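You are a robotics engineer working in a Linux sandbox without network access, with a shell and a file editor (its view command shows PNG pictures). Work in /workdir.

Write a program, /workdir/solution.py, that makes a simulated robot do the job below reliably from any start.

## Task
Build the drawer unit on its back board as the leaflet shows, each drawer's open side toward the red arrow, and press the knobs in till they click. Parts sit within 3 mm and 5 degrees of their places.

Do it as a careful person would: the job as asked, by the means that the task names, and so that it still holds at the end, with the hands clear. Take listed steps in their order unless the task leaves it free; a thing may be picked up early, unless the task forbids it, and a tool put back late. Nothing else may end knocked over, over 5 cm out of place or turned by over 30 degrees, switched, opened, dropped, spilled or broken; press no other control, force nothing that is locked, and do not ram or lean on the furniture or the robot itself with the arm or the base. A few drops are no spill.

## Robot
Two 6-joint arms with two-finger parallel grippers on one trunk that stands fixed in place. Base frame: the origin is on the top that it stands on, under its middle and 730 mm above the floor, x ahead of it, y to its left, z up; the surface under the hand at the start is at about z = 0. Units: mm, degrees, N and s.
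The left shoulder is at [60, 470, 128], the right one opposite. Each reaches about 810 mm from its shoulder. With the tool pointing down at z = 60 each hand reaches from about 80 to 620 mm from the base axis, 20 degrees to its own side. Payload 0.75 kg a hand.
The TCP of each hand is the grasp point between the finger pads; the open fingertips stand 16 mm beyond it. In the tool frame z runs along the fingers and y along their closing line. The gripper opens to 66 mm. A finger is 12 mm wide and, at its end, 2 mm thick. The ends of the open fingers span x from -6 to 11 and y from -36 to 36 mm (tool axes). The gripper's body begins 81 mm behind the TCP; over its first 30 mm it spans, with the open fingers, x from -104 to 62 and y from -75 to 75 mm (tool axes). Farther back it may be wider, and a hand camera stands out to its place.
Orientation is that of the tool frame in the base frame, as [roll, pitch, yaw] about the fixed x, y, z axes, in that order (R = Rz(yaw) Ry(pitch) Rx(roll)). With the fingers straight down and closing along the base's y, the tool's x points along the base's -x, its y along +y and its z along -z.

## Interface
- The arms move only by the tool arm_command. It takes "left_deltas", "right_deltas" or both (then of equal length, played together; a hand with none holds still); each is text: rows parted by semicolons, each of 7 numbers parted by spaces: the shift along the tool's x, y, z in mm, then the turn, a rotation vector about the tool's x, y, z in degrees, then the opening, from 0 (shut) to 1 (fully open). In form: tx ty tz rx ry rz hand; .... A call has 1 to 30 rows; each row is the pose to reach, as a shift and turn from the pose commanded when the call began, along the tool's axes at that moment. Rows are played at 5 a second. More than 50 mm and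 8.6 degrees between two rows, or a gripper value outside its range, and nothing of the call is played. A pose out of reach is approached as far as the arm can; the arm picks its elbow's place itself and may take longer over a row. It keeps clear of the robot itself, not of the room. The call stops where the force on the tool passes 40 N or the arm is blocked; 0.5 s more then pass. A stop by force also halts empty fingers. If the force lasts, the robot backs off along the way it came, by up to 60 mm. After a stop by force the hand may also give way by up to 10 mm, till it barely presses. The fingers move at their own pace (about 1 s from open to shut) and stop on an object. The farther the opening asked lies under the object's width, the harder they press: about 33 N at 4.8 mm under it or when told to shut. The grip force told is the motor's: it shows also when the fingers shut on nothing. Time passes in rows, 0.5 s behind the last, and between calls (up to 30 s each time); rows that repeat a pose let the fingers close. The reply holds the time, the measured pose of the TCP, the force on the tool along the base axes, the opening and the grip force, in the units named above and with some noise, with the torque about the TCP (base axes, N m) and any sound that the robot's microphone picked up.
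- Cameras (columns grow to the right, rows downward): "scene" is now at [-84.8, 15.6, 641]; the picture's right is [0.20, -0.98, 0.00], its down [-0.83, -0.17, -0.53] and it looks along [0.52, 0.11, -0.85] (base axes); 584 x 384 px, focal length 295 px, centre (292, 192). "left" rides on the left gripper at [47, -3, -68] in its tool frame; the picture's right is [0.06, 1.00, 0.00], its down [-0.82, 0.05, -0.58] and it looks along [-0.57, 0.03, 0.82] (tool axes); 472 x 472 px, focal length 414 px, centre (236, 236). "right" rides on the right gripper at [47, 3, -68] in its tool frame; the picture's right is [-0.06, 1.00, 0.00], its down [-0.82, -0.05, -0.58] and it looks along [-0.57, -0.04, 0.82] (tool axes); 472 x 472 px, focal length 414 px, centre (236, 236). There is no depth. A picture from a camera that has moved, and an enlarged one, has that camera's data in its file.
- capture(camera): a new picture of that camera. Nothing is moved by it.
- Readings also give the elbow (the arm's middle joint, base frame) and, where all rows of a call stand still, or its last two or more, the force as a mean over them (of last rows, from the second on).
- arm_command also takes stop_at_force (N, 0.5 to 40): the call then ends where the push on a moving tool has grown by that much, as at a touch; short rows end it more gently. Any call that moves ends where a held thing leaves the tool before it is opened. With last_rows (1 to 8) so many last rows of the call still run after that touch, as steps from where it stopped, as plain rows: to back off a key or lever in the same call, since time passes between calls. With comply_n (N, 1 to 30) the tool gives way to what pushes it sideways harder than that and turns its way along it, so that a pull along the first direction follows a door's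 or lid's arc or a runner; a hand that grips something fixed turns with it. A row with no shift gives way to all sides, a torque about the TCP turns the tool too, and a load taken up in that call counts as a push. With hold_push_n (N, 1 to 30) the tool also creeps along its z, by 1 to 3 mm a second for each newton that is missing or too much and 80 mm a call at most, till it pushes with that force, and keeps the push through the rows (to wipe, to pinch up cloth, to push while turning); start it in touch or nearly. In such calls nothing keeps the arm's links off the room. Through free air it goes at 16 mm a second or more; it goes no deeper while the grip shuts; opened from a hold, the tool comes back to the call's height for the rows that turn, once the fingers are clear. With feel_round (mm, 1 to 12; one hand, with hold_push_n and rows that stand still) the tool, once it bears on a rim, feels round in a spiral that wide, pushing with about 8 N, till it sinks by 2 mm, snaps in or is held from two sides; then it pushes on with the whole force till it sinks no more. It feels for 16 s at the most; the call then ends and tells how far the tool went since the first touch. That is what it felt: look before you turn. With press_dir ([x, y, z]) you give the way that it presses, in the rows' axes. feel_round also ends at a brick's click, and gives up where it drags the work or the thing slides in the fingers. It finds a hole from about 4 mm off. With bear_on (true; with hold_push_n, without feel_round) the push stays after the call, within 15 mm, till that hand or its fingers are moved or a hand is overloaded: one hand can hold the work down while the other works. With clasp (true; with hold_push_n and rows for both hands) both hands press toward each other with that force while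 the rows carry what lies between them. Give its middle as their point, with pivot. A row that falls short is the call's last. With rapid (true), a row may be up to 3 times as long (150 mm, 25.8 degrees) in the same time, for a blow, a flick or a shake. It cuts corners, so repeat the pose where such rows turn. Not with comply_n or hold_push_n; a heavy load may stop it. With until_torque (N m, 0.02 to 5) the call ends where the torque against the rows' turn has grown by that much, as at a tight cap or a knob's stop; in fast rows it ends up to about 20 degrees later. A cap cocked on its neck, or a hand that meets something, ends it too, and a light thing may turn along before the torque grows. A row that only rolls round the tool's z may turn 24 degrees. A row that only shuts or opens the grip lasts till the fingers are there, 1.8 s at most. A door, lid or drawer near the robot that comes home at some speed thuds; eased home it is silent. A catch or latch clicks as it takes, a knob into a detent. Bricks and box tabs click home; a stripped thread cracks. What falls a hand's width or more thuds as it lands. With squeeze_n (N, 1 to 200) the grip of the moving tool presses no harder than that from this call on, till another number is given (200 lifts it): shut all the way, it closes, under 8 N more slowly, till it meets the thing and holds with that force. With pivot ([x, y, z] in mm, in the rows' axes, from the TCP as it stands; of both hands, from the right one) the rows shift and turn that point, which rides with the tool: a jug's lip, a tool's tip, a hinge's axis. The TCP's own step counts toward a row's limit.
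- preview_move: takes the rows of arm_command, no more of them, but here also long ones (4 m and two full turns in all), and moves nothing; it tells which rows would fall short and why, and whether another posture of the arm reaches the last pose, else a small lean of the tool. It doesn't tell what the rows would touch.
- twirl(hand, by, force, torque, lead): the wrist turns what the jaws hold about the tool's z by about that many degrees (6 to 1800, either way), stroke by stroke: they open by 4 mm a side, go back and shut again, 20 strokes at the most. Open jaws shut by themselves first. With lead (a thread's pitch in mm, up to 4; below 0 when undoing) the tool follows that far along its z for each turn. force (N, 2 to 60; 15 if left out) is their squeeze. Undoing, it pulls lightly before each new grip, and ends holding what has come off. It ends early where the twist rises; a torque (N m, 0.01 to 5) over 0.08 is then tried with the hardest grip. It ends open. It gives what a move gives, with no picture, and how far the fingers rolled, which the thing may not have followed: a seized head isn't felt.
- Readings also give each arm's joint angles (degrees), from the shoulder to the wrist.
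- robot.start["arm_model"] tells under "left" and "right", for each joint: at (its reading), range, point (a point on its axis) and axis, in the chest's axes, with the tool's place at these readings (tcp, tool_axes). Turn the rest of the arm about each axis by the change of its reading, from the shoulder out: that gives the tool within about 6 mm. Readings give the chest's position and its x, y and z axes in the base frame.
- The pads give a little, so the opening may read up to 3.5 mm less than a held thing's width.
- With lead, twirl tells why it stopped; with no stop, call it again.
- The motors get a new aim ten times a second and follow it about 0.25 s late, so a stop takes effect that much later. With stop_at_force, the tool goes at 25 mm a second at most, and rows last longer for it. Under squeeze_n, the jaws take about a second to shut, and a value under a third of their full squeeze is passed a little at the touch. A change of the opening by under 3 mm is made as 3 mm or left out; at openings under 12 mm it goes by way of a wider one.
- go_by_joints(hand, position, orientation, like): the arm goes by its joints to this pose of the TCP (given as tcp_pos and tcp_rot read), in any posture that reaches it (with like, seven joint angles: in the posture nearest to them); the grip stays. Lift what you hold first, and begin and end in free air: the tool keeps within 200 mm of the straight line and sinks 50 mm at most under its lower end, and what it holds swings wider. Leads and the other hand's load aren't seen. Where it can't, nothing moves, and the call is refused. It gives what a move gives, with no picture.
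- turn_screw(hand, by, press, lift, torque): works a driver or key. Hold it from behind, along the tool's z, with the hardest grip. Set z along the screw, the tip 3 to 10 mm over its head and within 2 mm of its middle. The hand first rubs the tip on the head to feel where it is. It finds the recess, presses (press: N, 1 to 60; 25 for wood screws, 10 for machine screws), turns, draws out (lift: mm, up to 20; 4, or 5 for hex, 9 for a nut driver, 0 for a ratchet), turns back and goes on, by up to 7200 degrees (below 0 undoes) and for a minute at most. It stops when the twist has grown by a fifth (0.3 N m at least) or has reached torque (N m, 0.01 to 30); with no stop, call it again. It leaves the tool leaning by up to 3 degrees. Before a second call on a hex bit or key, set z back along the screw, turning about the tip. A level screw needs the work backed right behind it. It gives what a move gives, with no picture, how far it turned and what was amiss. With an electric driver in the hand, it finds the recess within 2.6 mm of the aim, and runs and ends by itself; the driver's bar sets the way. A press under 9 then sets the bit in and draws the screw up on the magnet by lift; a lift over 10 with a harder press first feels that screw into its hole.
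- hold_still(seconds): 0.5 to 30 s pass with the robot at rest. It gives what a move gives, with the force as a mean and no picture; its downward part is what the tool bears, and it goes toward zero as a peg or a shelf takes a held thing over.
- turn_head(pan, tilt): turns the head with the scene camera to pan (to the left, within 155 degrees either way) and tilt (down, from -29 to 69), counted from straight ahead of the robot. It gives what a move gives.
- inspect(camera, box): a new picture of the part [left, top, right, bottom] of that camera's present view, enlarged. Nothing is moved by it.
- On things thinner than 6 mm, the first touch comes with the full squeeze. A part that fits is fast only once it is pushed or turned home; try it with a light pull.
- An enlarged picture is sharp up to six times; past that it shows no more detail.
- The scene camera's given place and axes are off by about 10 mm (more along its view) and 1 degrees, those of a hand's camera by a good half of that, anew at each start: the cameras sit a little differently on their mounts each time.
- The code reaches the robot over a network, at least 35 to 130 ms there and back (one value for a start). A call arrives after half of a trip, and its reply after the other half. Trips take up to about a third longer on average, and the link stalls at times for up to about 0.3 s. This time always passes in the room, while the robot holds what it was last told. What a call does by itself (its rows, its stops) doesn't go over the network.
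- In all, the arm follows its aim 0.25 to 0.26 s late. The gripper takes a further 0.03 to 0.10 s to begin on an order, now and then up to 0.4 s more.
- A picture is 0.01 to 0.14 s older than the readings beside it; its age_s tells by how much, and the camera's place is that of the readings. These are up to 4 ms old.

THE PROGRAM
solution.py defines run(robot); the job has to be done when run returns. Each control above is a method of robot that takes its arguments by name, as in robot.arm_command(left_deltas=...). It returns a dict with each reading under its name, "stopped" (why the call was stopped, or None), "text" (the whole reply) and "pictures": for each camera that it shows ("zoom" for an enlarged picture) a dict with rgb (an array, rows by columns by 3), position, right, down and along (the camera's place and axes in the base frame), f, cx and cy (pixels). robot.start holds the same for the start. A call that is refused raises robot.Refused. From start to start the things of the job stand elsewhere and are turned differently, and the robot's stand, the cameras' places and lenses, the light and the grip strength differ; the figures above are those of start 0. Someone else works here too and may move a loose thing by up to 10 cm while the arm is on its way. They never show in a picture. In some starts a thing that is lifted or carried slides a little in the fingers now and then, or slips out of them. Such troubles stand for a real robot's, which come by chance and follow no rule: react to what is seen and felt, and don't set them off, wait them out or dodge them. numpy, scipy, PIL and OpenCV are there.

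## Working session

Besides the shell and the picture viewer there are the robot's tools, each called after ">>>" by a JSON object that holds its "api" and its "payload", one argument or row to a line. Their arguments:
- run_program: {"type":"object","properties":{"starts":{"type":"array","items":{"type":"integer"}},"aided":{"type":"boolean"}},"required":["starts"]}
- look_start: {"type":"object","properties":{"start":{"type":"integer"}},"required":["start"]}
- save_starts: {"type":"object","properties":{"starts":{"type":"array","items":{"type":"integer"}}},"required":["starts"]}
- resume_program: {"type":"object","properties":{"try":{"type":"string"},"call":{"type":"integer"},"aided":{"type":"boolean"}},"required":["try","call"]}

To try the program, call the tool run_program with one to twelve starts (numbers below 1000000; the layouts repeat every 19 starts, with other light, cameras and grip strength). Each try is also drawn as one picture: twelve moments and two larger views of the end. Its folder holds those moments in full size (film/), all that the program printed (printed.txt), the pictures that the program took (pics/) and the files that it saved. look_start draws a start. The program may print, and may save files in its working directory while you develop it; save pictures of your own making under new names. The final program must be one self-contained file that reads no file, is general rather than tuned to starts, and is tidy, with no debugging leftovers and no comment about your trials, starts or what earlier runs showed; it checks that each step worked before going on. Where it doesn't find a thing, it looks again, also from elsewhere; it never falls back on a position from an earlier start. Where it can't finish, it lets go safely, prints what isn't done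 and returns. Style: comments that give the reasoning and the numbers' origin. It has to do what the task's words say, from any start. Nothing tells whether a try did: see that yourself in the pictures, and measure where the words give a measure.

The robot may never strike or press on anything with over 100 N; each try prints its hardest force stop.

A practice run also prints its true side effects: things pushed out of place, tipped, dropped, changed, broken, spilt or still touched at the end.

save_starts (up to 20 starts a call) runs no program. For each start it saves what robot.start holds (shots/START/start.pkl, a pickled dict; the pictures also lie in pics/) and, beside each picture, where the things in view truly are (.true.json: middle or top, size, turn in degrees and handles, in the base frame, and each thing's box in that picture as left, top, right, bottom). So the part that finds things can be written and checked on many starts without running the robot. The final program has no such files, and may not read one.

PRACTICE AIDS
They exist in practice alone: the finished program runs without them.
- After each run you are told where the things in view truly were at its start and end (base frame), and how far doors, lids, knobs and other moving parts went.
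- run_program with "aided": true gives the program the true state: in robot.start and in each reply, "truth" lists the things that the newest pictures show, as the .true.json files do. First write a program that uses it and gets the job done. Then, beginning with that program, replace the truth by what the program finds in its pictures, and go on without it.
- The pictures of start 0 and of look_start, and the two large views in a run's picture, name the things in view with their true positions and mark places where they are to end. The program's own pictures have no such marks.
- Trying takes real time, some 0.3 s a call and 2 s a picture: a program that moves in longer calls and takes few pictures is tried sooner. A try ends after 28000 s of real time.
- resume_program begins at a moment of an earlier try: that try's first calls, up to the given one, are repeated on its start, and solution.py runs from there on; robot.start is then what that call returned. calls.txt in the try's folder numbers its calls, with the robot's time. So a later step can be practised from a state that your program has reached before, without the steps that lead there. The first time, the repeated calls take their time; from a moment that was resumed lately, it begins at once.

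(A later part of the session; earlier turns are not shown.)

```bash
cd /workdir; ls; cat build.sh; wc -l src/*; cat exp.py; ls runs | tail -20
```

```text
__pycache__
allcases.py
build.sh
cal0.py
cases.py
ck.py
devlib.py
devrec.py
dg.py
drops.py
dv.py
ed.py
exp.py
exp1.py
exp_drop.py
exp_lean.py
exp_m.py
fr.py
fr2.py
hs.py
kv.py
lostcase.py
meas.py
mont.py
offs.py
pfit.py
pics
rp.sh
runs
rv.py
shots
slide.py
slips.py
sn.py
snap.py
solution.py
src
srv0.py
srv1.py
srv2.py
start0
summ.py
t.py
t1.py
t10.py
t11.py
t12.py
t13.py
t14.py
t15.py
t16.py
t17.py
t18.py
t19.py
t2.py
t20.py
t21.py
t22.py
t23.py
t24.py
t25.py
t26.py
t27.py
t28.py
t29.py
t3.py
t30.py
t31.py
t32.py
t33.py
t4.py
t5.py
t6.py
t7.py
t8.py
t9.py
tm.py
tmp
tr.py
tw.py
unsnap.py
vis0.py
#!/bin/bash
# build.sh [exp.py]: with an argument, a development build
cd /workdir
if [ -n "$1" ]; then cat src/[a-y]_*.py devrec.py "$1" > solution.py; else cat src/[a-z]_*.py > solution.py; fi
python3 -m py_compile solution.py && wc -l solution.py
    70 src/a_geom.py
   240 src/b_shapes.py
   287 src/c_vision.py
   255 src/d_arm.py
   299 src/e_rig.py
   239 src/f_find.py
   206 src/g_kinds.py
   230 src/h_survey.py
   247 src/i_plan.py
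   497 src/j_job.py
    15 src/z_run.py
  2585 total
def go(robot):
    job=Job(robot); job.prepare(); checkpoint(robot,'ready',job); rest(robot,job)
def rest(robot,job):
    try:
        while job.todo:
            job.persist(job.next_step); checkpoint(robot,'s%d'%(len(job.done)-1),job)
        job.persist(job.finish)
        print('ALL DONE')
    except Trouble as e:
        print('FAILED',e); job.give_up()
023_start47
023_start48
024_start1
024_start3
024_start33
024_start4
024_start44
024_start6
025_start0
025_start12
025_start2
025_start5
026_start38
026_start40
026_start49
026_start50
026_start51
026_start53
026_start54
026_start55
```

```bash
cd /workdir; cat src/a_geom.py src/b_shapes.py
```

```text
from collections import Counter, namedtuple
from contextlib import suppress
from functools import lru_cache
from itertools import product

import numpy as np
import cv2
from scipy.ndimage import gaussian_filter1d
from scipy.optimize import least_squares
from scipy.spatial.transform import Rotation

# ---------------------------------------------------------------- poses
# A pose is a 4 x 4 matrix; lengths are in mm, angles in degrees.


def pose(position=(0, 0, 0), rotation=np.eye(3)):
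    T = np.eye(4)
    T[:3, :3], T[:3, 3] = rotation, position
    return T


def shift(x=0.0, y=0.0, z=0.0):
    return pose((x, y, z))


def turn(x=0.0, y=0.0, z=0.0):
    """The pose of a rotation vector."""
    return pose(rotation=cv2.Rodrigues(np.radians([x, y, z]))[0])


def inv(T):
    return pose(-T[:3, :3].T @ T[:3, 3], T[:3, :3].T)


def apply(T, points):
    return np.asarray(points, float) @ T[:3, :3].T + T[:3, 3]


def to_step(T):
    """Shift and rotation vector of a pose, as six numbers."""
    return np.r_[T[:3, 3], Rotation.from_matrix(T[:3, :3]).as_rotvec(degrees=True)]


def from_step(step):
    return shift(*step[:3]) @ turn(*step[3:])


def unit(v):
    v = np.asarray(v, float)
    return v / np.maximum(np.linalg.norm(v, axis=-1, keepdims=True), 1e-12)


def wrap(angle):
    return (angle + 180.0) % 360.0 - 180.0


def heading(T):
    return np.degrees(np.arctan2(T[1, 0], T[0, 0]))


def lean(T):
    """How far the z axis of a pose stands off the vertical."""
    return np.degrees(np.arccos(np.clip(T[2, 2], -1, 1)))


def flat(x, y, yaw, z=0.0):
    return shift(x, y, z) @ turn(z=yaw)


DOWN = turn(y=180)      # the tool pointing down, its camera looking along the base's x


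# ---------------------------------------------------------------- the kit's shapes
class Shape:
    """The edges that a camera can see of a thing, and boxes that stand for its bulk."""

    def __init__(self):
        self.samples = np.zeros((0, 13))    # point, direction, the two faces' normals, rounding (-1: smooth)
        self.boxes = []

    def edge(self, a, b, first, second, rounding=0.0, margin=1.2, spacing=1.5):
        a, b = np.array(a, float), np.array(b, float)
        length = np.linalg.norm(b - a)
        margin = min(margin, 0.35 * length)
        along = np.linspace(margin, length - margin, max(5, int(length / spacing)))
        rest = np.r_[unit(b - a), first, second, rounding]
        rows = np.c_[a + along[:, None] * rest[:3], np.tile(rest, (len(along), 1))]
        self.samples = np.r_[self.samples, rows]
        return self

    def prism(self, outline, low, high, frame=np.eye(4), rounding=0.0):
        """The edges of an anticlockwise outline, drawn out along the frame's z."""
        corners = np.array(outline, float)
        sides = unit(np.roll(corners, -1, 0) - corners)
        normals = np.c_[sides[:, 1], -sides[:, 0], 0 * sides[:, 0]] @ frame[:3, :3].T
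        for i, (a, b) in enumerate(zip(corners, np.roll(corners, -1, 0))):
            for z, up in ((low, -1), (high, 1)):
                self.edge(apply(frame, [*a, z]), apply(frame, [*b, z]), normals[i], up * frame[:3, 2], rounding)
            if sides[i - 1, 0] * sides[i, 1] > sides[i - 1, 1] * sides[i, 0]:       # an outer corner
                self.edge(apply(frame, [*a, low]), apply(frame, [*a, high]), normals[i - 1], normals[i], rounding)
        return self

    def mark(self, outline, z):
        """A figure that is painted on a face that looks up."""
        for a, b in zip(outline, outline[1:] + outline[:1]):
            self.edge([*a, z], [*b, z], UP, UP, margin=0.8, spacing=1.0)
        return self

    def ring(self, x, y, z, radius, count=24):
        angles = np.radians(np.arange(count) * 360 / count)
        out, zero = np.c_[np.cos(angles), np.sin(angles), 0 * angles], np.zeros((count, 1))
        rows = np.c_[[x, y, z] + radius * out, np.cross(UP, out), zero + UP, zero + UP, zero]
        self.samples = np.r_[self.samples, rows]
        return self

    def lathe(self, profile, count=36):
        """A body turned about z from (radius, z) corners. Its lengthwise edges count only as outlines."""
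        corners = np.array(profile, float)
        sides = unit(np.diff(corners, axis=0))
        normals = np.r_[[-UP], np.c_[sides[:, 1], 0 * sides[:, 1], -sides[:, 0]], [UP]]
        points = np.c_[corners[:, 0], 0 * corners[:, 0], corners[:, 1]]
        section, before, after = Shape(), turn(z=-180 / count), turn(z=180 / count)
        for k, point in enumerate(points):
            if k and sides[k - 1, 1] > 0:
                section.edge(points[k - 1], point, apply(before, normals[k]), apply(after, normals[k]), -1, 0.5, 0.8)
            if np.cross(normals[k + 1], normals[k])[1] > 0:     # an outer corner
                section.samples = np.r_[section.samples, [[*point, 0, 1, 0, *normals[k], *normals[k + 1], 0]]]
        for k in range(count):
            turned = apply(turn(z=k * 360 / count), section.samples[:, :12].reshape(-1, 3)).reshape(-1, 12)
            self.samples = np.r_[self.samples, np.c_[turned, section.samples[:, 12]]]
        return self

    def box(self, low, high):
        self.boxes.append(np.sort(np.array([low, high], float), axis=0))
        return self

    def block(self, x, y, low, high):
        return self.prism(rectangle(x, y), low, high, rounding=0.6).box([-x, -y, low], [x, y, high])

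    def add(self, shape, T=np.eye(4)):
        """Takes in a shape that stands square to this one."""
        directions = (shape.samples[:, 3:12].reshape(-1, 3) @ T[:3, :3].T).reshape(-1, 9)
        self.samples = np.r_[self.samples, np.c_[apply(T, shape.samples[:, :3]), directions, shape.samples[:, 12]]]
        for box in shape.boxes:
            self.box(*apply(T, box))
        return self

    @lru_cache(maxsize=None)
    def corners(self):
        return np.array([[box[i, 0], box[j, 1], box[k, 2]] for box in self.boxes for i, j, k in np.ndindex(2, 2, 2)])

    @lru_cache(maxsize=None)
    def extents(self):
        """The middles and half sizes, as columns, of a box round the whole and then of each box."""
        boxes = np.array([[self.corners().min(0), self.corners().max(0)], *self.boxes])[..., None]
        return boxes.mean(1), np.ptp(boxes, axis=1) / 2

    @lru_cache(maxsize=None)
    def cloud(self, spacing=12.0):
        """Points all over the boxes' faces."""
        points = []
        for low, high in self.boxes:
            counts = np.ceil((high - low) / spacing).astype(int)
            grid = np.indices(counts + 1).reshape(3, -1).T / counts
            points.append(low + (high - low) * grid[((grid == 0) | (grid == 1)).any(1)])
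        return np.concatenate(points)


def rectangle(x, y, middle=(0, 0)):
    return [(middle[0] + i * x, middle[1] + j * y) for i, j in ((-1, -1), (1, -1), (1, 1), (-1, 1))]


UP = np.array([0.0, 0.0, 1.0])

# All sizes were measured on the kit's parts in enlarged pictures. The unit's frame lies on the back
# board's upper face, in the middle between the grooves: x along the cross boards, y toward the arrow.
BACK_THICK, GROOVE_DEPTH, WALL_TOP = 18.0, 8.0, 75.0
SIDE_X, CROSS_Y, DIVIDER_X = 99.0, 57.0, 32.0
PLAY = 0.25             # on each side of a board in its groove


def back_board_shape():
    shape = Shape().prism(rectangle(115, 92.5, (0, 12.5)), -BACK_THICK, 0, rounding=0.6)
    inner, outer, end = SIDE_X - 6 - PLAY, SIDE_X + 6 + PLAY, 71 + PLAY
    near, far = CROSS_Y - 6 - PLAY, CROSS_Y + 6 + PLAY
    for s in (1, -1):
        shape.edge([s * outer, -end, 0], [s * outer, end, 0], UP, [-s, 0, 0])
        shape.edge([s * inner, -near, 0], [s * inner, near, 0], UP, [s, 0, 0])
        shape.edge([-inner, s * near, 0], [inner, s * near, 0], UP, [0, s, 0])
        shape.edge([-inner, s * far, 0], [inner, s * far, 0], UP, [0, -s, 0])
        for t in (1, -1):
            shape.edge([s * inner, t * end, 0], [s * outer, t * end, 0], UP, [0, -t, 0])
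            shape.edge([s * inner, t * far, 0], [s * inner, t * end, 0], UP, [s, 0, 0])
        shape.box([s * outer, -80, -GROOVE_DEPTH], [s * 115, 105, 0])
        shape.box([-inner, s * far, -GROOVE_DEPTH], [inner, s * end, 0])
    shape.box([-115, end, -GROOVE_DEPTH], [115, 105, 0]).box([-115, -80, -GROOVE_DEPTH], [115, -end, 0])
    shape.box([-inner, -near, -GROOVE_DEPTH], [inner, near, 0])
    shape.box([-115, -80, -BACK_THICK], [115, 105, -GROOVE_DEPTH])
    return shape.mark([(-17.3, 76.5), (17.3, 76.5), (0, 97.7)], 0)


# A board's frame lies in the middle of its lower edge: x along it, z up, its grooves on the side of +y.
def grooved_shape(length, grooves):
    outline = [(-length / 2, -6), (length / 2, -6), (length / 2, 6)]
    for middle, width in sorted(grooves, reverse=True):
        a, b = middle + width / 2 + PLAY, middle - width / 2 - PLAY
        outline += [(a, 6), (a, 2.25), (b, 2.25), (b, 6)]
    shape = Shape().prism(outline + [(-length / 2, 6)], 0, 83, rounding=0.6)
    ends = [p[0] for p in outline[2:] if p[1] == 6] + [-length / 2]
    for a, b in zip(ends[::2], ends[1::2]):
        shape.box([a, 2.25, 0], [b, 6, 83])
    return shape.box([-length / 2, -6, 0], [length / 2, 2.25, 83])


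def divider_shape(length, slots, from_top):
    """A 6 mm board with slots through half its height."""
    half, lower, upper, shape = length / 2, [], [], Shape()
    cuts = [x + s * (3 + PLAY) for x in slots for s in (-1, 1)]
    for a, b in zip(cuts[::2], cuts[1::2]):
        if from_top:
            upper = [(b, 75), (b, 37.25), (a, 37.25), (a, 75)] + upper
        else:
            lower += [(a, 0), (a, 37.75), (b, 37.75), (b, 0)]
    for a, b in zip([-half] + cuts[1::2], cuts[::2] + [half]):
        shape.box([a, -3, 0], [b, 3, 75])
    shape.box([-half, -3, 0 if from_top else 37.75], [half, 3, 37.25 if from_top else 75])
    outline = [(-half, 0)] + lower + [(half, 0), (half, 75)] + upper + [(-half, 75)]
    return shape.prism(outline, -3, 3, turn(x=90), rounding=0.6)


BACK_BOARD = back_board_shape()
SIDE_BOARD = grooved_shape(142, [(-CROSS_Y, 12), (0, 6), (CROSS_Y, 12)])
CROSS_BOARD = grooved_shape(193, [(-DIVIDER_X, 6), (DIVIDER_X, 6)])
LONG_DIVIDER = divider_shape(193, [-DIVIDER_X, DIVIDER_X], True)
SHORT_DIVIDER = divider_shape(109, [0], False)

# The rack holds the boards upright, 8 mm above the table and 41 mm apart.
RACK_ORDER = [("short divider", SHORT_DIVIDER)] * 2 + [("long divider", LONG_DIVIDER)] \
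    + [("cross board", CROSS_BOARD)] * 2 + [("side board", SIDE_BOARD)] * 2
RACK_PLACES = [flat(41 * (k - 3), 0, -90, 8) for k in range(7)]
RACK = Shape()
for (_, board), place in zip(RACK_ORDER, RACK_PLACES):
    RACK.add(board, place)
RAIL_TOP, SLOT_DEPTH = 26.0, 18.0
RAILS = Shape()
SLOT_WALLS = [place[0, 3] + s * (board.corners()[:, 1].max() + 0.4) for (_, board), place in zip(RACK_ORDER, RACK_PLACES) for s in (-1, 1)]
for y in (-35, 35):
    RAILS.box([-145, y - 11, 0], [145, y + 11, 8])
    for a, b in zip([-145] + SLOT_WALLS[1::2], SLOT_WALLS[::2] + [145]):
        RAILS.mark(rectangle((b - a) / 2, 11, ((a + b) / 2, y)), RAIL_TOP).box([a, y - 11, 8], [b, y + 11, RAIL_TOP])

# A drawer stands on its back, with its front up; its label and its open side lie toward +y.
FRONT_LOW, FRONT_TOP, HOLE_Y = 75.5, 88.5, -5.0
DRAWER_FRONT = Shape().mark(rectangle(30.3, 25.3), FRONT_TOP).mark(rectangle(16.5, 4.05, (0, 16.65)), FRONT_TOP) \
    .ring(0, HOLE_Y, FRONT_TOP, 5.1)
DRAWER = Shape().block(28.5, 23.5, 0, FRONT_LOW).block(30.5, 25.5, FRONT_LOW, FRONT_TOP) \
    .mark(rectangle(16.5, 4.05, (0, 16.65)), FRONT_TOP).ring(0, HOLE_Y, FRONT_TOP, 5.1) \
    .add(Shape().mark(rectangle(23.5, 35.25, (0, -40.25)), 23.5), turn(x=-90))        # the rim of its 5 mm walls

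# A knob's frame lies at the tip of its 8 mm peg, z toward its head.
PEG, KNOB_TOP, KNOB_RADIUS = 8.0, 26.0, 9.0
KNOB = Shape().lathe([(3, 0), (4, 1), (4, 8), (6, 8), (5, 14), (8, 14), (9, 15), (9, 24), (7, 26)]) \
    .box([-6.3, -6.3, 15], [6.3, 6.3, 25]).box([-8.3, -3.4, 15], [8.3, 3.4, 25]).box([-3.4, -8.3, 15], [3.4, 8.3, 25]) \
    .box([-2.8, -2.8, 1], [2.8, 2.8, 15])
LYING = shift(z=KNOB_RADIUS) @ turn(y=-90) @ shift(z=-13)       # a knob on its side, its peg toward +x
KNOB_ABOUT_NECK = Shape().add(KNOB, shift(z=-15))

# In N, from the volumes of the wood and the brass.
WEIGHTS = {"side board": 0.65, "cross board": 0.85, "long divider": 0.4, "short divider": 0.2, "drawer": 0.6, "knob": 0.3}

# What stands about: the knobs' strip, the tray of the kit next door, a leaflet for each and the cameras' pole.
STRIP = Shape().block(145, 16, 0, 17)
for k in range(6):
    STRIP.ring(50 * k - 125, 0, 17, 5.2)
TRAY = Shape().block(130, 55, 0, 23).box([-120, -45, 23], [120, 45, 42])
NEXT_DOOR = Shape().box([-125, -600, 0], [135, -95, 75])        # the rest of that kit, in its tray's frame
LEAFLET_LEAN = turn(y=30)
LEAFLET = Shape().prism(rectangle(0.5, 211, (0.5, 0)), 0, 305).box([0, -211, 0], [1, 211, 305])
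POLE = Shape().box([-48, -48, 0], [48, 48, 20])
for z in range(0, 400, 80):         # it leans back to the head's axis, 160 mm behind its foot
    POLE.box([-45 - 0.27 * z, -25, z], [25 - 0.27 * z, 25, z + 80])


class Thing:
    def __init__(self, name, shape, T, colour=None, fallen=False):
        self.name, self.shape, self.T, self.colour, self.fallen = name, shape, T, colour, fallen

    @property
    def corners(self):
        return apply(self.T, self.shape.corners())


class Wall(Thing):
    """A side board in its groove: it goes with the unit, but leans outward at a touch."""

    def __init__(self, unit, place):
        self.unit, self.place = unit, place
        super().__init__("wall", SIDE_BOARD, self.seat)

    @property
    def seat(self):
        return self.unit.T @ self.place

    @property
    def T(self):
        return self.seat @ turn(x=self.lean)

    @T.setter
    def T(self, T):
        self.lean = to_step(inv(self.seat) @ T)[3]
```

```bash
cd /workdir; cat src/c_vision.py
```

```text
# ---------------------------------------------------------------- fitting shapes to pictures
class View:
    """A picture and the pose of its camera (x to the right, y down, z along the view)."""

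    def __init__(self, picture, T=None):
        self.rgb = np.ascontiguousarray(picture["rgb"][..., :3]).astype(np.float32)
        self.size = np.array(self.rgb.shape[1::-1])
        self.f, self.centre = picture["f"], np.array([picture["cx"], picture["cy"]])
        u, _, vt = np.linalg.svd(np.c_[picture["right"], picture["down"], picture["along"]])
        self.given = pose(picture["position"], u @ vt)
        self.T = self.given if T is None else T
        self.maps, self.heed = {}, 1.0      # heed: the pixels in which a search may use edges

    def pixels(self, local):
        return local[..., :2] / np.maximum(local[..., 2:], 1.0) * self.f + self.centre

    def project(self, points):
        return self.pixels(apply(inv(self.T), points))

    def on_level(self, pixel, z):
        """The point at height z that a pixel shows."""
        ray = self.T[:3, :3] @ np.r_[(np.asarray(pixel) - self.centre) / self.f, 1]
        return self.T[:3, 3] + ray * (z - self.T[2, 3]) / ray[2]

    def shows(self, pixels, margin=0.0):
        return ((pixels > margin) & (pixels < self.size - margin)).all(-1)

    def colours(self, pixels):
        at = (np.atleast_2d(pixels).reshape(-1, np.shape(pixels)[-2] if np.ndim(pixels) > 1 else 1, 2) - 0.5)
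        at = at.astype(np.float32)
        found = cv2.remap(self.rgb, at[..., 0], at[..., 1], cv2.INTER_CUBIC, borderMode=cv2.BORDER_REPLICATE)
        return found.reshape(np.shape(pixels)[:-1] + (3,))

    def edge_maps(self, blur):
        """For 12 directions: near 1 on an edge across that direction, falling off within `blur` pixels."""
        if blur not in self.maps:
            smooth = cv2.GaussianBlur(self.rgb, (0, 0), 0.8)
            gx, gy = (cv2.Sobel(smooth, cv2.CV_32F, i, 1 - i) / 8 for i in (1, 0))
            xx, xy, yy = (gx * gx).sum(2), (gx * gy).sum(2), (gy * gy).sum(2)
            strength, angle = np.sqrt(xx + yy), 0.5 * np.arctan2(2 * xy, xx - yy)
            strength = np.clip((strength - 3) / 12, 0, 1) * self.heed       # grain stays under 3 levels a pixel
            maps = [strength * np.cos(angle - k * np.pi / 12) ** 16 for k in range(12)]
            self.maps[blur] = np.array([cv2.GaussianBlur(m.astype(np.float32), (0, 0), blur) for m in maps])
        return self.maps[blur]


def shrunk(picture, f):
    """The picture, scaled down if its focal length is over f."""
    scale = min(1.0, f / picture["f"])
    rgb = cv2.resize(np.ascontiguousarray(picture["rgb"]), None, fx=scale, fy=scale, interpolation=cv2.INTER_AREA)
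    return dict(picture, rgb=rgb, **{key: picture[key] * scale for key in ("f", "cx", "cy")})


def hidden(points, eye, things):
    """Which of the points lie behind a box of the things, as seen from the eye."""
    behind = np.zeros(len(points), bool)
    for thing in things:
        local = inv(thing.T)
        start = apply(local, points)
        step = apply(local, eye) - start
        step[abs(step) < 1e-9] = 1e-9
        boxes = np.reshape(thing.shape.boxes, (-1, 2, 1, 3))
        a, b = (boxes[:, 0] - start) / step, (boxes[:, 1] - start) / step
        behind |= (np.maximum(np.minimum(a, b).max(2), 0) < np.minimum(np.maximum(a, b).min(2), 1)).any(0)
    return behind


def visible_edges(view, camera, shape, T, others=(), spacing=3.0):
    """Points and directions (in the shape's frame) of the edges that the camera sees of a shape at T."""
    relative = inv(camera) @ T
    eye = inv(relative)[:3, 3]
    point, along, first, second, rounding = np.split(shape.samples, [3, 6, 9, 12], axis=1)
    sight = unit(eye - point)
    facing = np.c_[(first * sight).sum(1), (second * sight).sum(1)]
    # A rounded edge shows where the line of sight grazes it, or, between two faces in view, at its middle.
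    between = unit(first + second)
    grazing = unit(np.cross(along, sight))
    grazing *= np.sign((grazing * between).sum(1, keepdims=True))
    outline = facing.min(1, keepdims=True) < 0
    seen = point + np.maximum(rounding, 0) * (np.where(outline, grazing, between) - first - second)
    local = apply(relative, seen)
    keep = np.where(rounding < 0, outline & (facing.max(1, keepdims=True) > 0), facing.max(1, keepdims=True) > 0.04)[:, 0]
    keep &= (local[:, 2] > 15) & view.shows(view.pixels(local), 4)
    keep &= np.linalg.norm(np.cross(along, sight), axis=1) > 0.15
    index = np.flatnonzero(keep)
    cells = np.floor(view.pixels(local[index]) / spacing).astype(int)
    index = index[np.unique(cells[:, 0] * 4096 + cells[:, 1], return_index=True)[1]]
    clear = apply(T, point[index] + 0.15 * between[index] + 0.3 * sight[index])
    index = index[~hidden(clear, camera[:3, 3], [Thing("", shape, T), *others])]
    return seen[index], along[index]


def edges_of(view, things, others, spacing):
    """Points and directions, in the base frame, of the edges that a view shows of some things."""
    edges = [visible_edges(view, view.T, t.shape, t.T, [o for o in things + others if o is not t], spacing) for t in things]
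    return (np.concatenate([apply(t.T, points) for t, (points, _) in zip(things, edges)]),
            np.concatenate([along @ t.T[:3, :3].T for t, (_, along) in zip(things, edges)]))


def image_normals(view, relative, points, along):
    pixels = view.pixels(apply(relative, points))
    tangent = unit(view.pixels(apply(relative, points + 0.1 * along)) - pixels)
    return pixels, np.c_[-tangent[:, 1], tangent[:, 0]]


def find_edges(view, pixels, normals, reach):
    """How far along each normal the nearest good edge lies, and its contrast (0 where there is none)."""
    if not len(pixels):
        return np.zeros((2, 0))
    steps, reach = np.arange(-np.ceil(reach.max()) - 2.5, np.ceil(reach.max()) + 2.6, 0.5), reach[:, None]
    line = pixels[:, None] + steps[:, None] * normals[:, None]
    sideways = np.c_[normals[:, 1], -normals[:, 0]][:, None]
    profile = sum(view.colours(line + k * sideways) for k in (-1.2, 0, 1.2)) / 3
    slope = np.linalg.norm(gaussian_filter1d(profile, 1.4, axis=1, order=1), axis=2) * 2
    peak = np.zeros(slope.shape, bool)
    peak[:, 1:-1] = (slope[:, 1:-1] >= slope[:, :-2]) & (slope[:, 1:-1] > slope[:, 2:])
    merit = np.sqrt(slope) * peak * (abs(steps) <= reach) * np.exp(-0.5 * (steps / reach) ** 2)
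    rows, best = np.arange(len(pixels)), np.clip(merit.argmax(1), 1, len(steps) - 2)
    before, top, after = (slope[rows, best + k] for k in (-1, 0, 1))
    offset = steps[best] + 0.25 * (before - after) / np.minimum(before - 2 * top + after, -1e-6)
    return offset, np.where((merit[rows, best] > 0) & (top > 6), top, 0.0)


class Fit:
    """Finds the numbers x that lay shapes on the edges in pictures.

    links: (view, shape, place, others), where place(x) gives the camera's and the shape's pose.
    spread: how far each number is expected to lie from 0.
    """

    def __init__(self, links, spread, reaches=(6, 4, 2.5, 1.5), start=None):
        self.links, self.spread = links, np.array(spread, float)
        self.x = np.zeros(len(spread)) if start is None else np.array(start, float)
        for reach in reaches:
            self.match(reach)
            for _ in range(3):
                self.improve(max(0.35, reach / 4))
        self.match(reaches[-1])
        on_edge = [abs(miss) < 0.8 for miss in np.split(self.misses(self.x), np.cumsum([len(m[0]) for m in self.matches])[:-1])]
        self.hits = np.array([each.sum() for each in on_edge])
        self.share = self.hits.sum() / max(1, self.expected.sum())
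        # To choose between fits: edges found count for a fit, and edges missed against it.
        self.merit = np.concatenate([m[4][each] for m, each in zip(self.matches, on_edge)]).sum() - 0.6 * self.votes

    def match(self, reach):
        self.matches, self.expected, self.votes = [], np.zeros(len(self.links), int), 0.0
        for k, (view, shape, place, others) in enumerate(self.links):
            camera, T = place(self.x)
            points, along = visible_edges(view, camera, shape, T, others)
            pixels, normals = image_normals(view, inv(camera) @ T, points, along)
            # The shapes are true to about a third of a millimetre, which is more than a pixel close to a camera.
            coarse = np.maximum(0.35 * view.f / apply(inv(camera) @ T, points)[:, 2], 1.0)
            offset, contrast = find_edges(view, pixels, normals, np.maximum(reach, 1.5 * coarse))
            # The points of one straight edge share their error, so together they count as 12 at the most.
            lines = np.round(np.c_[9 * along, np.cross(points, along) / 3]) @ 101.0 ** np.arange(6)
            _, line, counts = np.unique(lines, return_inverse=True, return_counts=True)
            votes, good = 1 / (1 + counts[line] / 12), contrast > 0
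            self.expected[k], self.votes = len(points), self.votes + votes.sum()
            self.matches.append((points[good], (pixels + offset[:, None] * normals)[good],
                                 (normals / coarse[:, None])[good], np.minimum(contrast[good] / 25, 1.0), votes[good]))

    def misses(self, x):
        result = []
        for (view, _, place, _), (points, pixels, normals, *_) in zip(self.links, self.matches):
            camera, T = place(x)
            result.append(((view.pixels(apply(inv(camera) @ T, points)) - pixels) * normals).sum(1))
        return np.concatenate(result)

    def improve(self, tolerance):
        miss = self.misses(self.x)
        slopes = np.stack([(self.misses(self.x + 1e-3 * e) - miss) / 1e-3 for e in np.eye(len(self.x))], 1)
        # An edge of good contrast is found to about 0.8 pixels.
        weight = np.concatenate([m[3] * m[4] for m in self.matches]) / (1 + (miss / tolerance) ** 2) / 0.8 ** 2
        self.covariance = np.linalg.inv((slopes.T * weight) @ slopes + np.diag(self.spread ** -2))
        self.x = self.x - self.covariance @ ((slopes.T * weight) @ miss + self.x / self.spread ** 2)


def edge_scores(view, relatives, points, along, blur):
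    """The mean edge strength under a shape's points, for each of many poses in the camera's frame."""
    maps, relatives, scores = view.edge_maps(blur), np.asarray(relatives, np.float32), []
    ends = np.r_[np.c_[points, np.ones(len(points))], np.c_[along, np.zeros(len(points))]].T.astype(np.float32)
    for part in np.array_split(relatives, 1 + len(relatives) // 400):
        (x, dx), (y, dy), (z, dz) = (np.hsplit(part[:, k] @ ends, 2) for k in range(3))
        x, y = x / np.maximum(z, 1), y / np.maximum(z, 1)
        direction = (np.arctan2(dx - x * dz, y * dz - dy) * np.float32(12 / np.pi) + 24.5).astype(np.int32) % 12
        column, row = ((v * np.float32(view.f) + np.float32(c)).astype(np.int32) for v, c in zip((x, y), view.centre))
        inside = (column > 0) & (column < view.size[0]) & (row > 0) & (row < view.size[1])
        scores.append((maps.take((direction * view.size[1] + row) * view.size[0] + column, mode="clip") * inside).mean(1))
    return np.concatenate(scores)


def scan(view, shape, poses, offsets, step, in_all=False):
    """How well a shape falls on edges, for each of some poses with each of many offsets that lie `step` apart.

    in_all: not the mean over its edges but the sum, so that a pose that shows few of them has no advantage.
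    """
    pixel = np.linalg.norm(poses[0][:3, 3] - view.T[:3, 3]) / view.f
    blur = float(np.clip(round(0.6 * step / pixel), 1, 6))
    scores = np.zeros((len(poses), len(offsets)))
    for k, each in enumerate(poses):
        points, along = visible_edges(view, view.T, shape, each, (), 2 * blur)
        relatives = np.tile(inv(view.T) @ each, (len(offsets), 1, 1))
        relatives[:, :3, 3] += offsets @ view.T[:3, :3]
        if len(points) and len(offsets):
            scores[k] = edge_scores(view, relatives, points[::1 + len(points) // 90], along[::1 + len(points) // 90], blur)
            scores[k] *= len(points) * (blur * pixel) ** 2 if in_all else 1
    return scores


def search(view, shape, T, reach, yaws, step, count=1, apart=40.0):
    """The poses, shifted from T by up to reach along x and y and turned by the yaws, that best fall on edges."""
    offsets = np.mgrid[-reach[0]:reach[0] + 1:step, -reach[1]:reach[1] + 1:step, :1].reshape(3, -1).T
    offsets = offsets[view.shows(view.project(T[:3, 3] + offsets))]
    turned, found = [slid(T, 0, 0, yaw) for yaw in yaws], []
    scores = scan(view, shape, turned, offsets, step)
    while len(found) < count and scores.size and scores.max() > 0:
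        k, best = np.unravel_index(scores.argmax(), scores.shape)
        found.append(shift(*offsets[best]) @ turned[k])
        scores[:, np.linalg.norm(offsets - offsets[best], axis=1) < apart] = 0
    return found


def likeliest(views, thing, poses, others, count=4):
    """Those of many poses near a thing's own that best fall on edges in the views, and that differ by 5 mm or more."""
    poses, scores, found = np.asarray(poses), np.zeros(len(poses)), []
    for view in views:
        points, along = visible_edges(view, view.T, thing.shape, thing.T, others, 6)
        if len(points) > 10:
            sparse = slice(None, None, 1 + len(points) // 150)
            score = edge_scores(view, inv(view.T) @ poses, points[sparse], along[sparse], 4.0)
            scores += (score - score.mean()) / (score.std() + 1e-9)
    corners = poses[:, :3] @ np.insert(thing.shape.corners(), 3, 1, axis=1).T
    while len(found) < count and scores.max() > -np.inf:
        found.append(poses[scores.argmax()])
        scores[abs(corners - corners[scores.argmax()]).max((1, 2)) < 5] = -np.inf
    return found


def likeliest_shifts(view, things, others, count=3):
    """The shifts of a camera, by up to 10 mm each way and 4 mm apart, after which the things' edges best fall on edges."""
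    points, along = edges_of(view, things, others, 5)
    offsets, sparse, found = np.mgrid[-10:11, -10:11, -10:11].reshape(3, -1).T, slice(None, None, 1 + len(points) // 200), []
    relatives = np.tile(inv(view.T), (len(offsets), 1, 1))
    relatives[:, :3, 3] -= offsets @ view.T[:3, :3]
    scores = edge_scores(view, relatives, points[sparse], along[sparse], 2.0)
    for _ in range(count):
        found.append(offsets[scores.argmax()])
        scores[np.linalg.norm(offsets - found[-1], axis=1) < 4] = 0
    return found


def slid(T, x, y, yaw):
    """A pose moved over the table, and turned about the vertical through its own origin."""
    return pose(T[:3, 3] + [x, y, 0], (turn(z=yaw) @ T)[:3, :3])


def settle(view, shape, T, others=(), reaches=(5, 3, 2, 1.5)):
    """Slides a shape over the table onto the edges near it; gives the share of its edges found, and its pose."""
    fit = Fit([(view, shape, lambda x: (view.T, slid(T, *x)), others)], [8, 8, 10], reaches)
    return fit.share * (fit.hits[0] >= 12), slid(T, *fit.x)


def aim_view(view, things, others, reach):
    """The camera poses, up to `reach` pixels off the view's own, from which the things' edges best fall on edges."""
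    points, along = edges_of(view, things, others, 8)
    if len(points) < 20:
        return []
    step, sparse = reach / 22, slice(None, None, 1 + len(points) // 200)
    # Turning the camera stands in for shifting it sideways, too; the roll and the distance are off in proportion.
    trials = np.mgrid[-22:23, -22:23, -3:4, -1:2].reshape(4, -1).T
    relatives = np.tile(np.eye(4), (len(trials), 1, 1))
    relatives[:, :3, :3] = Rotation.from_rotvec(trials[:, :3] * [1, 1, 3.5] * step / view.f).as_matrix()
    relatives[:, 2, 3] = trials[:, 3] * 3 * step
    relatives = relatives @ inv(view.T)
    scores, found = edge_scores(view, relatives, points[sparse], along[sparse], max(2.0, round(0.7 * step))), []
    for _ in range(3):
        found.append(inv(relatives[scores.argmax()]))
        scores[abs(trials - trials[scores.argmax()])[:, :2].max(1) < 3] = 0
    return found


def blobs(mask, least):
    """Middle, area and mask of each patch of a mask."""
    count, labels, stats, middles = cv2.connectedComponentsWithStats(mask.astype(np.uint8))
    return [(middles[i] + 0.5, stats[i, 4], labels == i) for i in range(1, count) if stats[i, 4] >= least]
```

```bash
cd /workdir; cat devrec.py; grep -n "note(" src/* | wc -l; cat ck.py
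```

```text
# ---- development only
import pickle, time, os, traceback
np.set_printoptions(suppress=True, linewidth=170, precision=2)
class Rec:
    def __init__(s, robot):
        s.r = robot; s.start = robot.start; s.Refused = robot.Refused; s.log = []; s.n = 0; s.t = robot.start.get('t', 0); s.truth = robot.start.get('truth')
    def __getattr__(s, name):
        f = getattr(s.__dict__['r'], name)
        def g(**k):
            s.n += 1
            r = f(**k); s.t = r.get('t', s.t)
            if r.get('truth'): s.truth = r['truth']
            s.log.append((s.n, name, k, {a: b for a, b in r.items() if a != 'pictures'}))
            return r
        return g
    def save(s): pickle.dump(s.log, open('calls.pkl', 'wb')); pickle.dump(dict(s.start), open('start.pkl', 'wb'))
def truth_things(robot):
    t = robot.truth
    if isinstance(t, dict): t = t.get('things', t.get('scene'))
    return t
import sys, types
def _register():
    if __name__ not in sys.modules or not hasattr(sys.modules[__name__], 'Rig'):
        m = types.ModuleType(__name__); m.__dict__.update(globals()); sys.modules[__name__] = m
def checkpoint(robot, name, state):
    _register(); names = {id(v): k for k, v in globals().items() if isinstance(v, (Shape, Kind))}
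    class P(pickle.Pickler):
        def persistent_id(s, o):
            if isinstance(o, Rec): return 'robot'
            return names.get(id(o))
        def reducer_override(s, o):
            if isinstance(o, View):
                d = dict(o.__dict__); d['maps'] = {}; d['rgb'] = d['rgb'].astype(np.uint8)
                return (_mkview, (d,))
            return NotImplemented
    with open('ck_%03d_%s.pkl' % (robot.n + getattr(robot, 'n0', 0) if False else robot.n, name), 'wb') as f: P(f).dump(state)
    note('checkpoint', name, 'after call', robot.n, 't', robot.t)
def _mkview(d):
    v = View.__new__(View); v.__dict__.update(d); v.rgb = v.rgb.astype(np.float32); return v
def restore(robot, path):
    class U(pickle.Unpickler):
        def persistent_load(s, k): return robot if k == 'robot' else globals()[k]
        def find_class(s, m, n): return globals()[n] if n in globals() and not m.startswith(('numpy', 'builtins', 'scipy')) else super().find_class(m, n)
    robot.n = int(os.path.basename(path).split('_')[1])
    return U(open(path, 'rb')).load()
def upgrade(job):
    """Brings a checkpoint of run 023 up to date."""
    if not hasattr(job, 'walls'):
        job.walls = [Wall(job.unit, p) for k, p in job.done[:2]]; job.things += job.walls
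        job.unit.shape = Shape().add(BACK_BOARD)
        for k, p in job.done[2:]: job.unit.shape.add(k.shape, p)
    return job
def run(robot):
    robot = Rec(robot); t0 = time.time()
    try: go(robot)
    except Exception as e: note(traceback.format_exc()); print(repr(e))
    robot.save(); print('real %.0f sim %.0f calls %d' % (time.time() - t0, robot.t, robot.n))
def note(*a):
    with open('notes.txt', 'a') as f: print(*[('%.2f' % x if isinstance(x, float) else x) for x in a], file=f)
35
from dv import *
_n=note
exec(open('/workdir/devrec.py').read().split("def run(robot)")[0])
note=_n
def load(run,name):
    f=[f for f in glob.glob(run+'/ck_*_%s.pkl'%name)][0]
    r=Replay(run); r.t=0
    job=restore(r,f); r.k=[i for i,c in enumerate(r.log) if c[0]>r.n][0] if r.log[-1][0]>r.n else len(r.log)
    r.p=sum(c[1] in('capture','inspect') for c in r.log[:r.k])
    return job
def replay(run,ck,step,maxn=999):
    """Replays a step; gives the list of (call, views, things) for each measure."""
    job=load(run,ck); out=[]; views=[]
    hv,sv,me=job.hand_view,job.scene_view,job.measure
    job.hand_view=lambda a:(views.append(hv(a)),views[-1])[1]
    job.scene_view=lambda *a,**k:(views.append(sv(*a,**k)),views[-1])[1]
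    def measure(arm,loose=(),**k):
        views.clear(); r=me(arm,loose,**k); views[0].T=arm.tool@arm.mount
        out.append((job.robot.log[job.robot.k-1][0],list(views),[Thing(t.name,t.shape,t.T) for t,_ in loose]+([arm.load] if arm.held else []),arm.blinds))
        if len(out)>=maxn: raise KeyboardInterrupt
        return r
    job.measure=measure; job.robot.n=0
    try: job.do(STEPS[step])
    except (KeyboardInterrupt,Trouble,AssertionError,IndexError) as e: print(repr(e))
    return job,out
def show(items,cols=3,size=620):
    ims=[]
    for v,things,blinds in items:
        ims.append(overlay(v,things,size/max(v.size),blinds))
    sheet(ims,cols)
def quiet():
    global note
    note=lambda *a:None
import dv
def quiet(): dv.note=lambda *a:None
```

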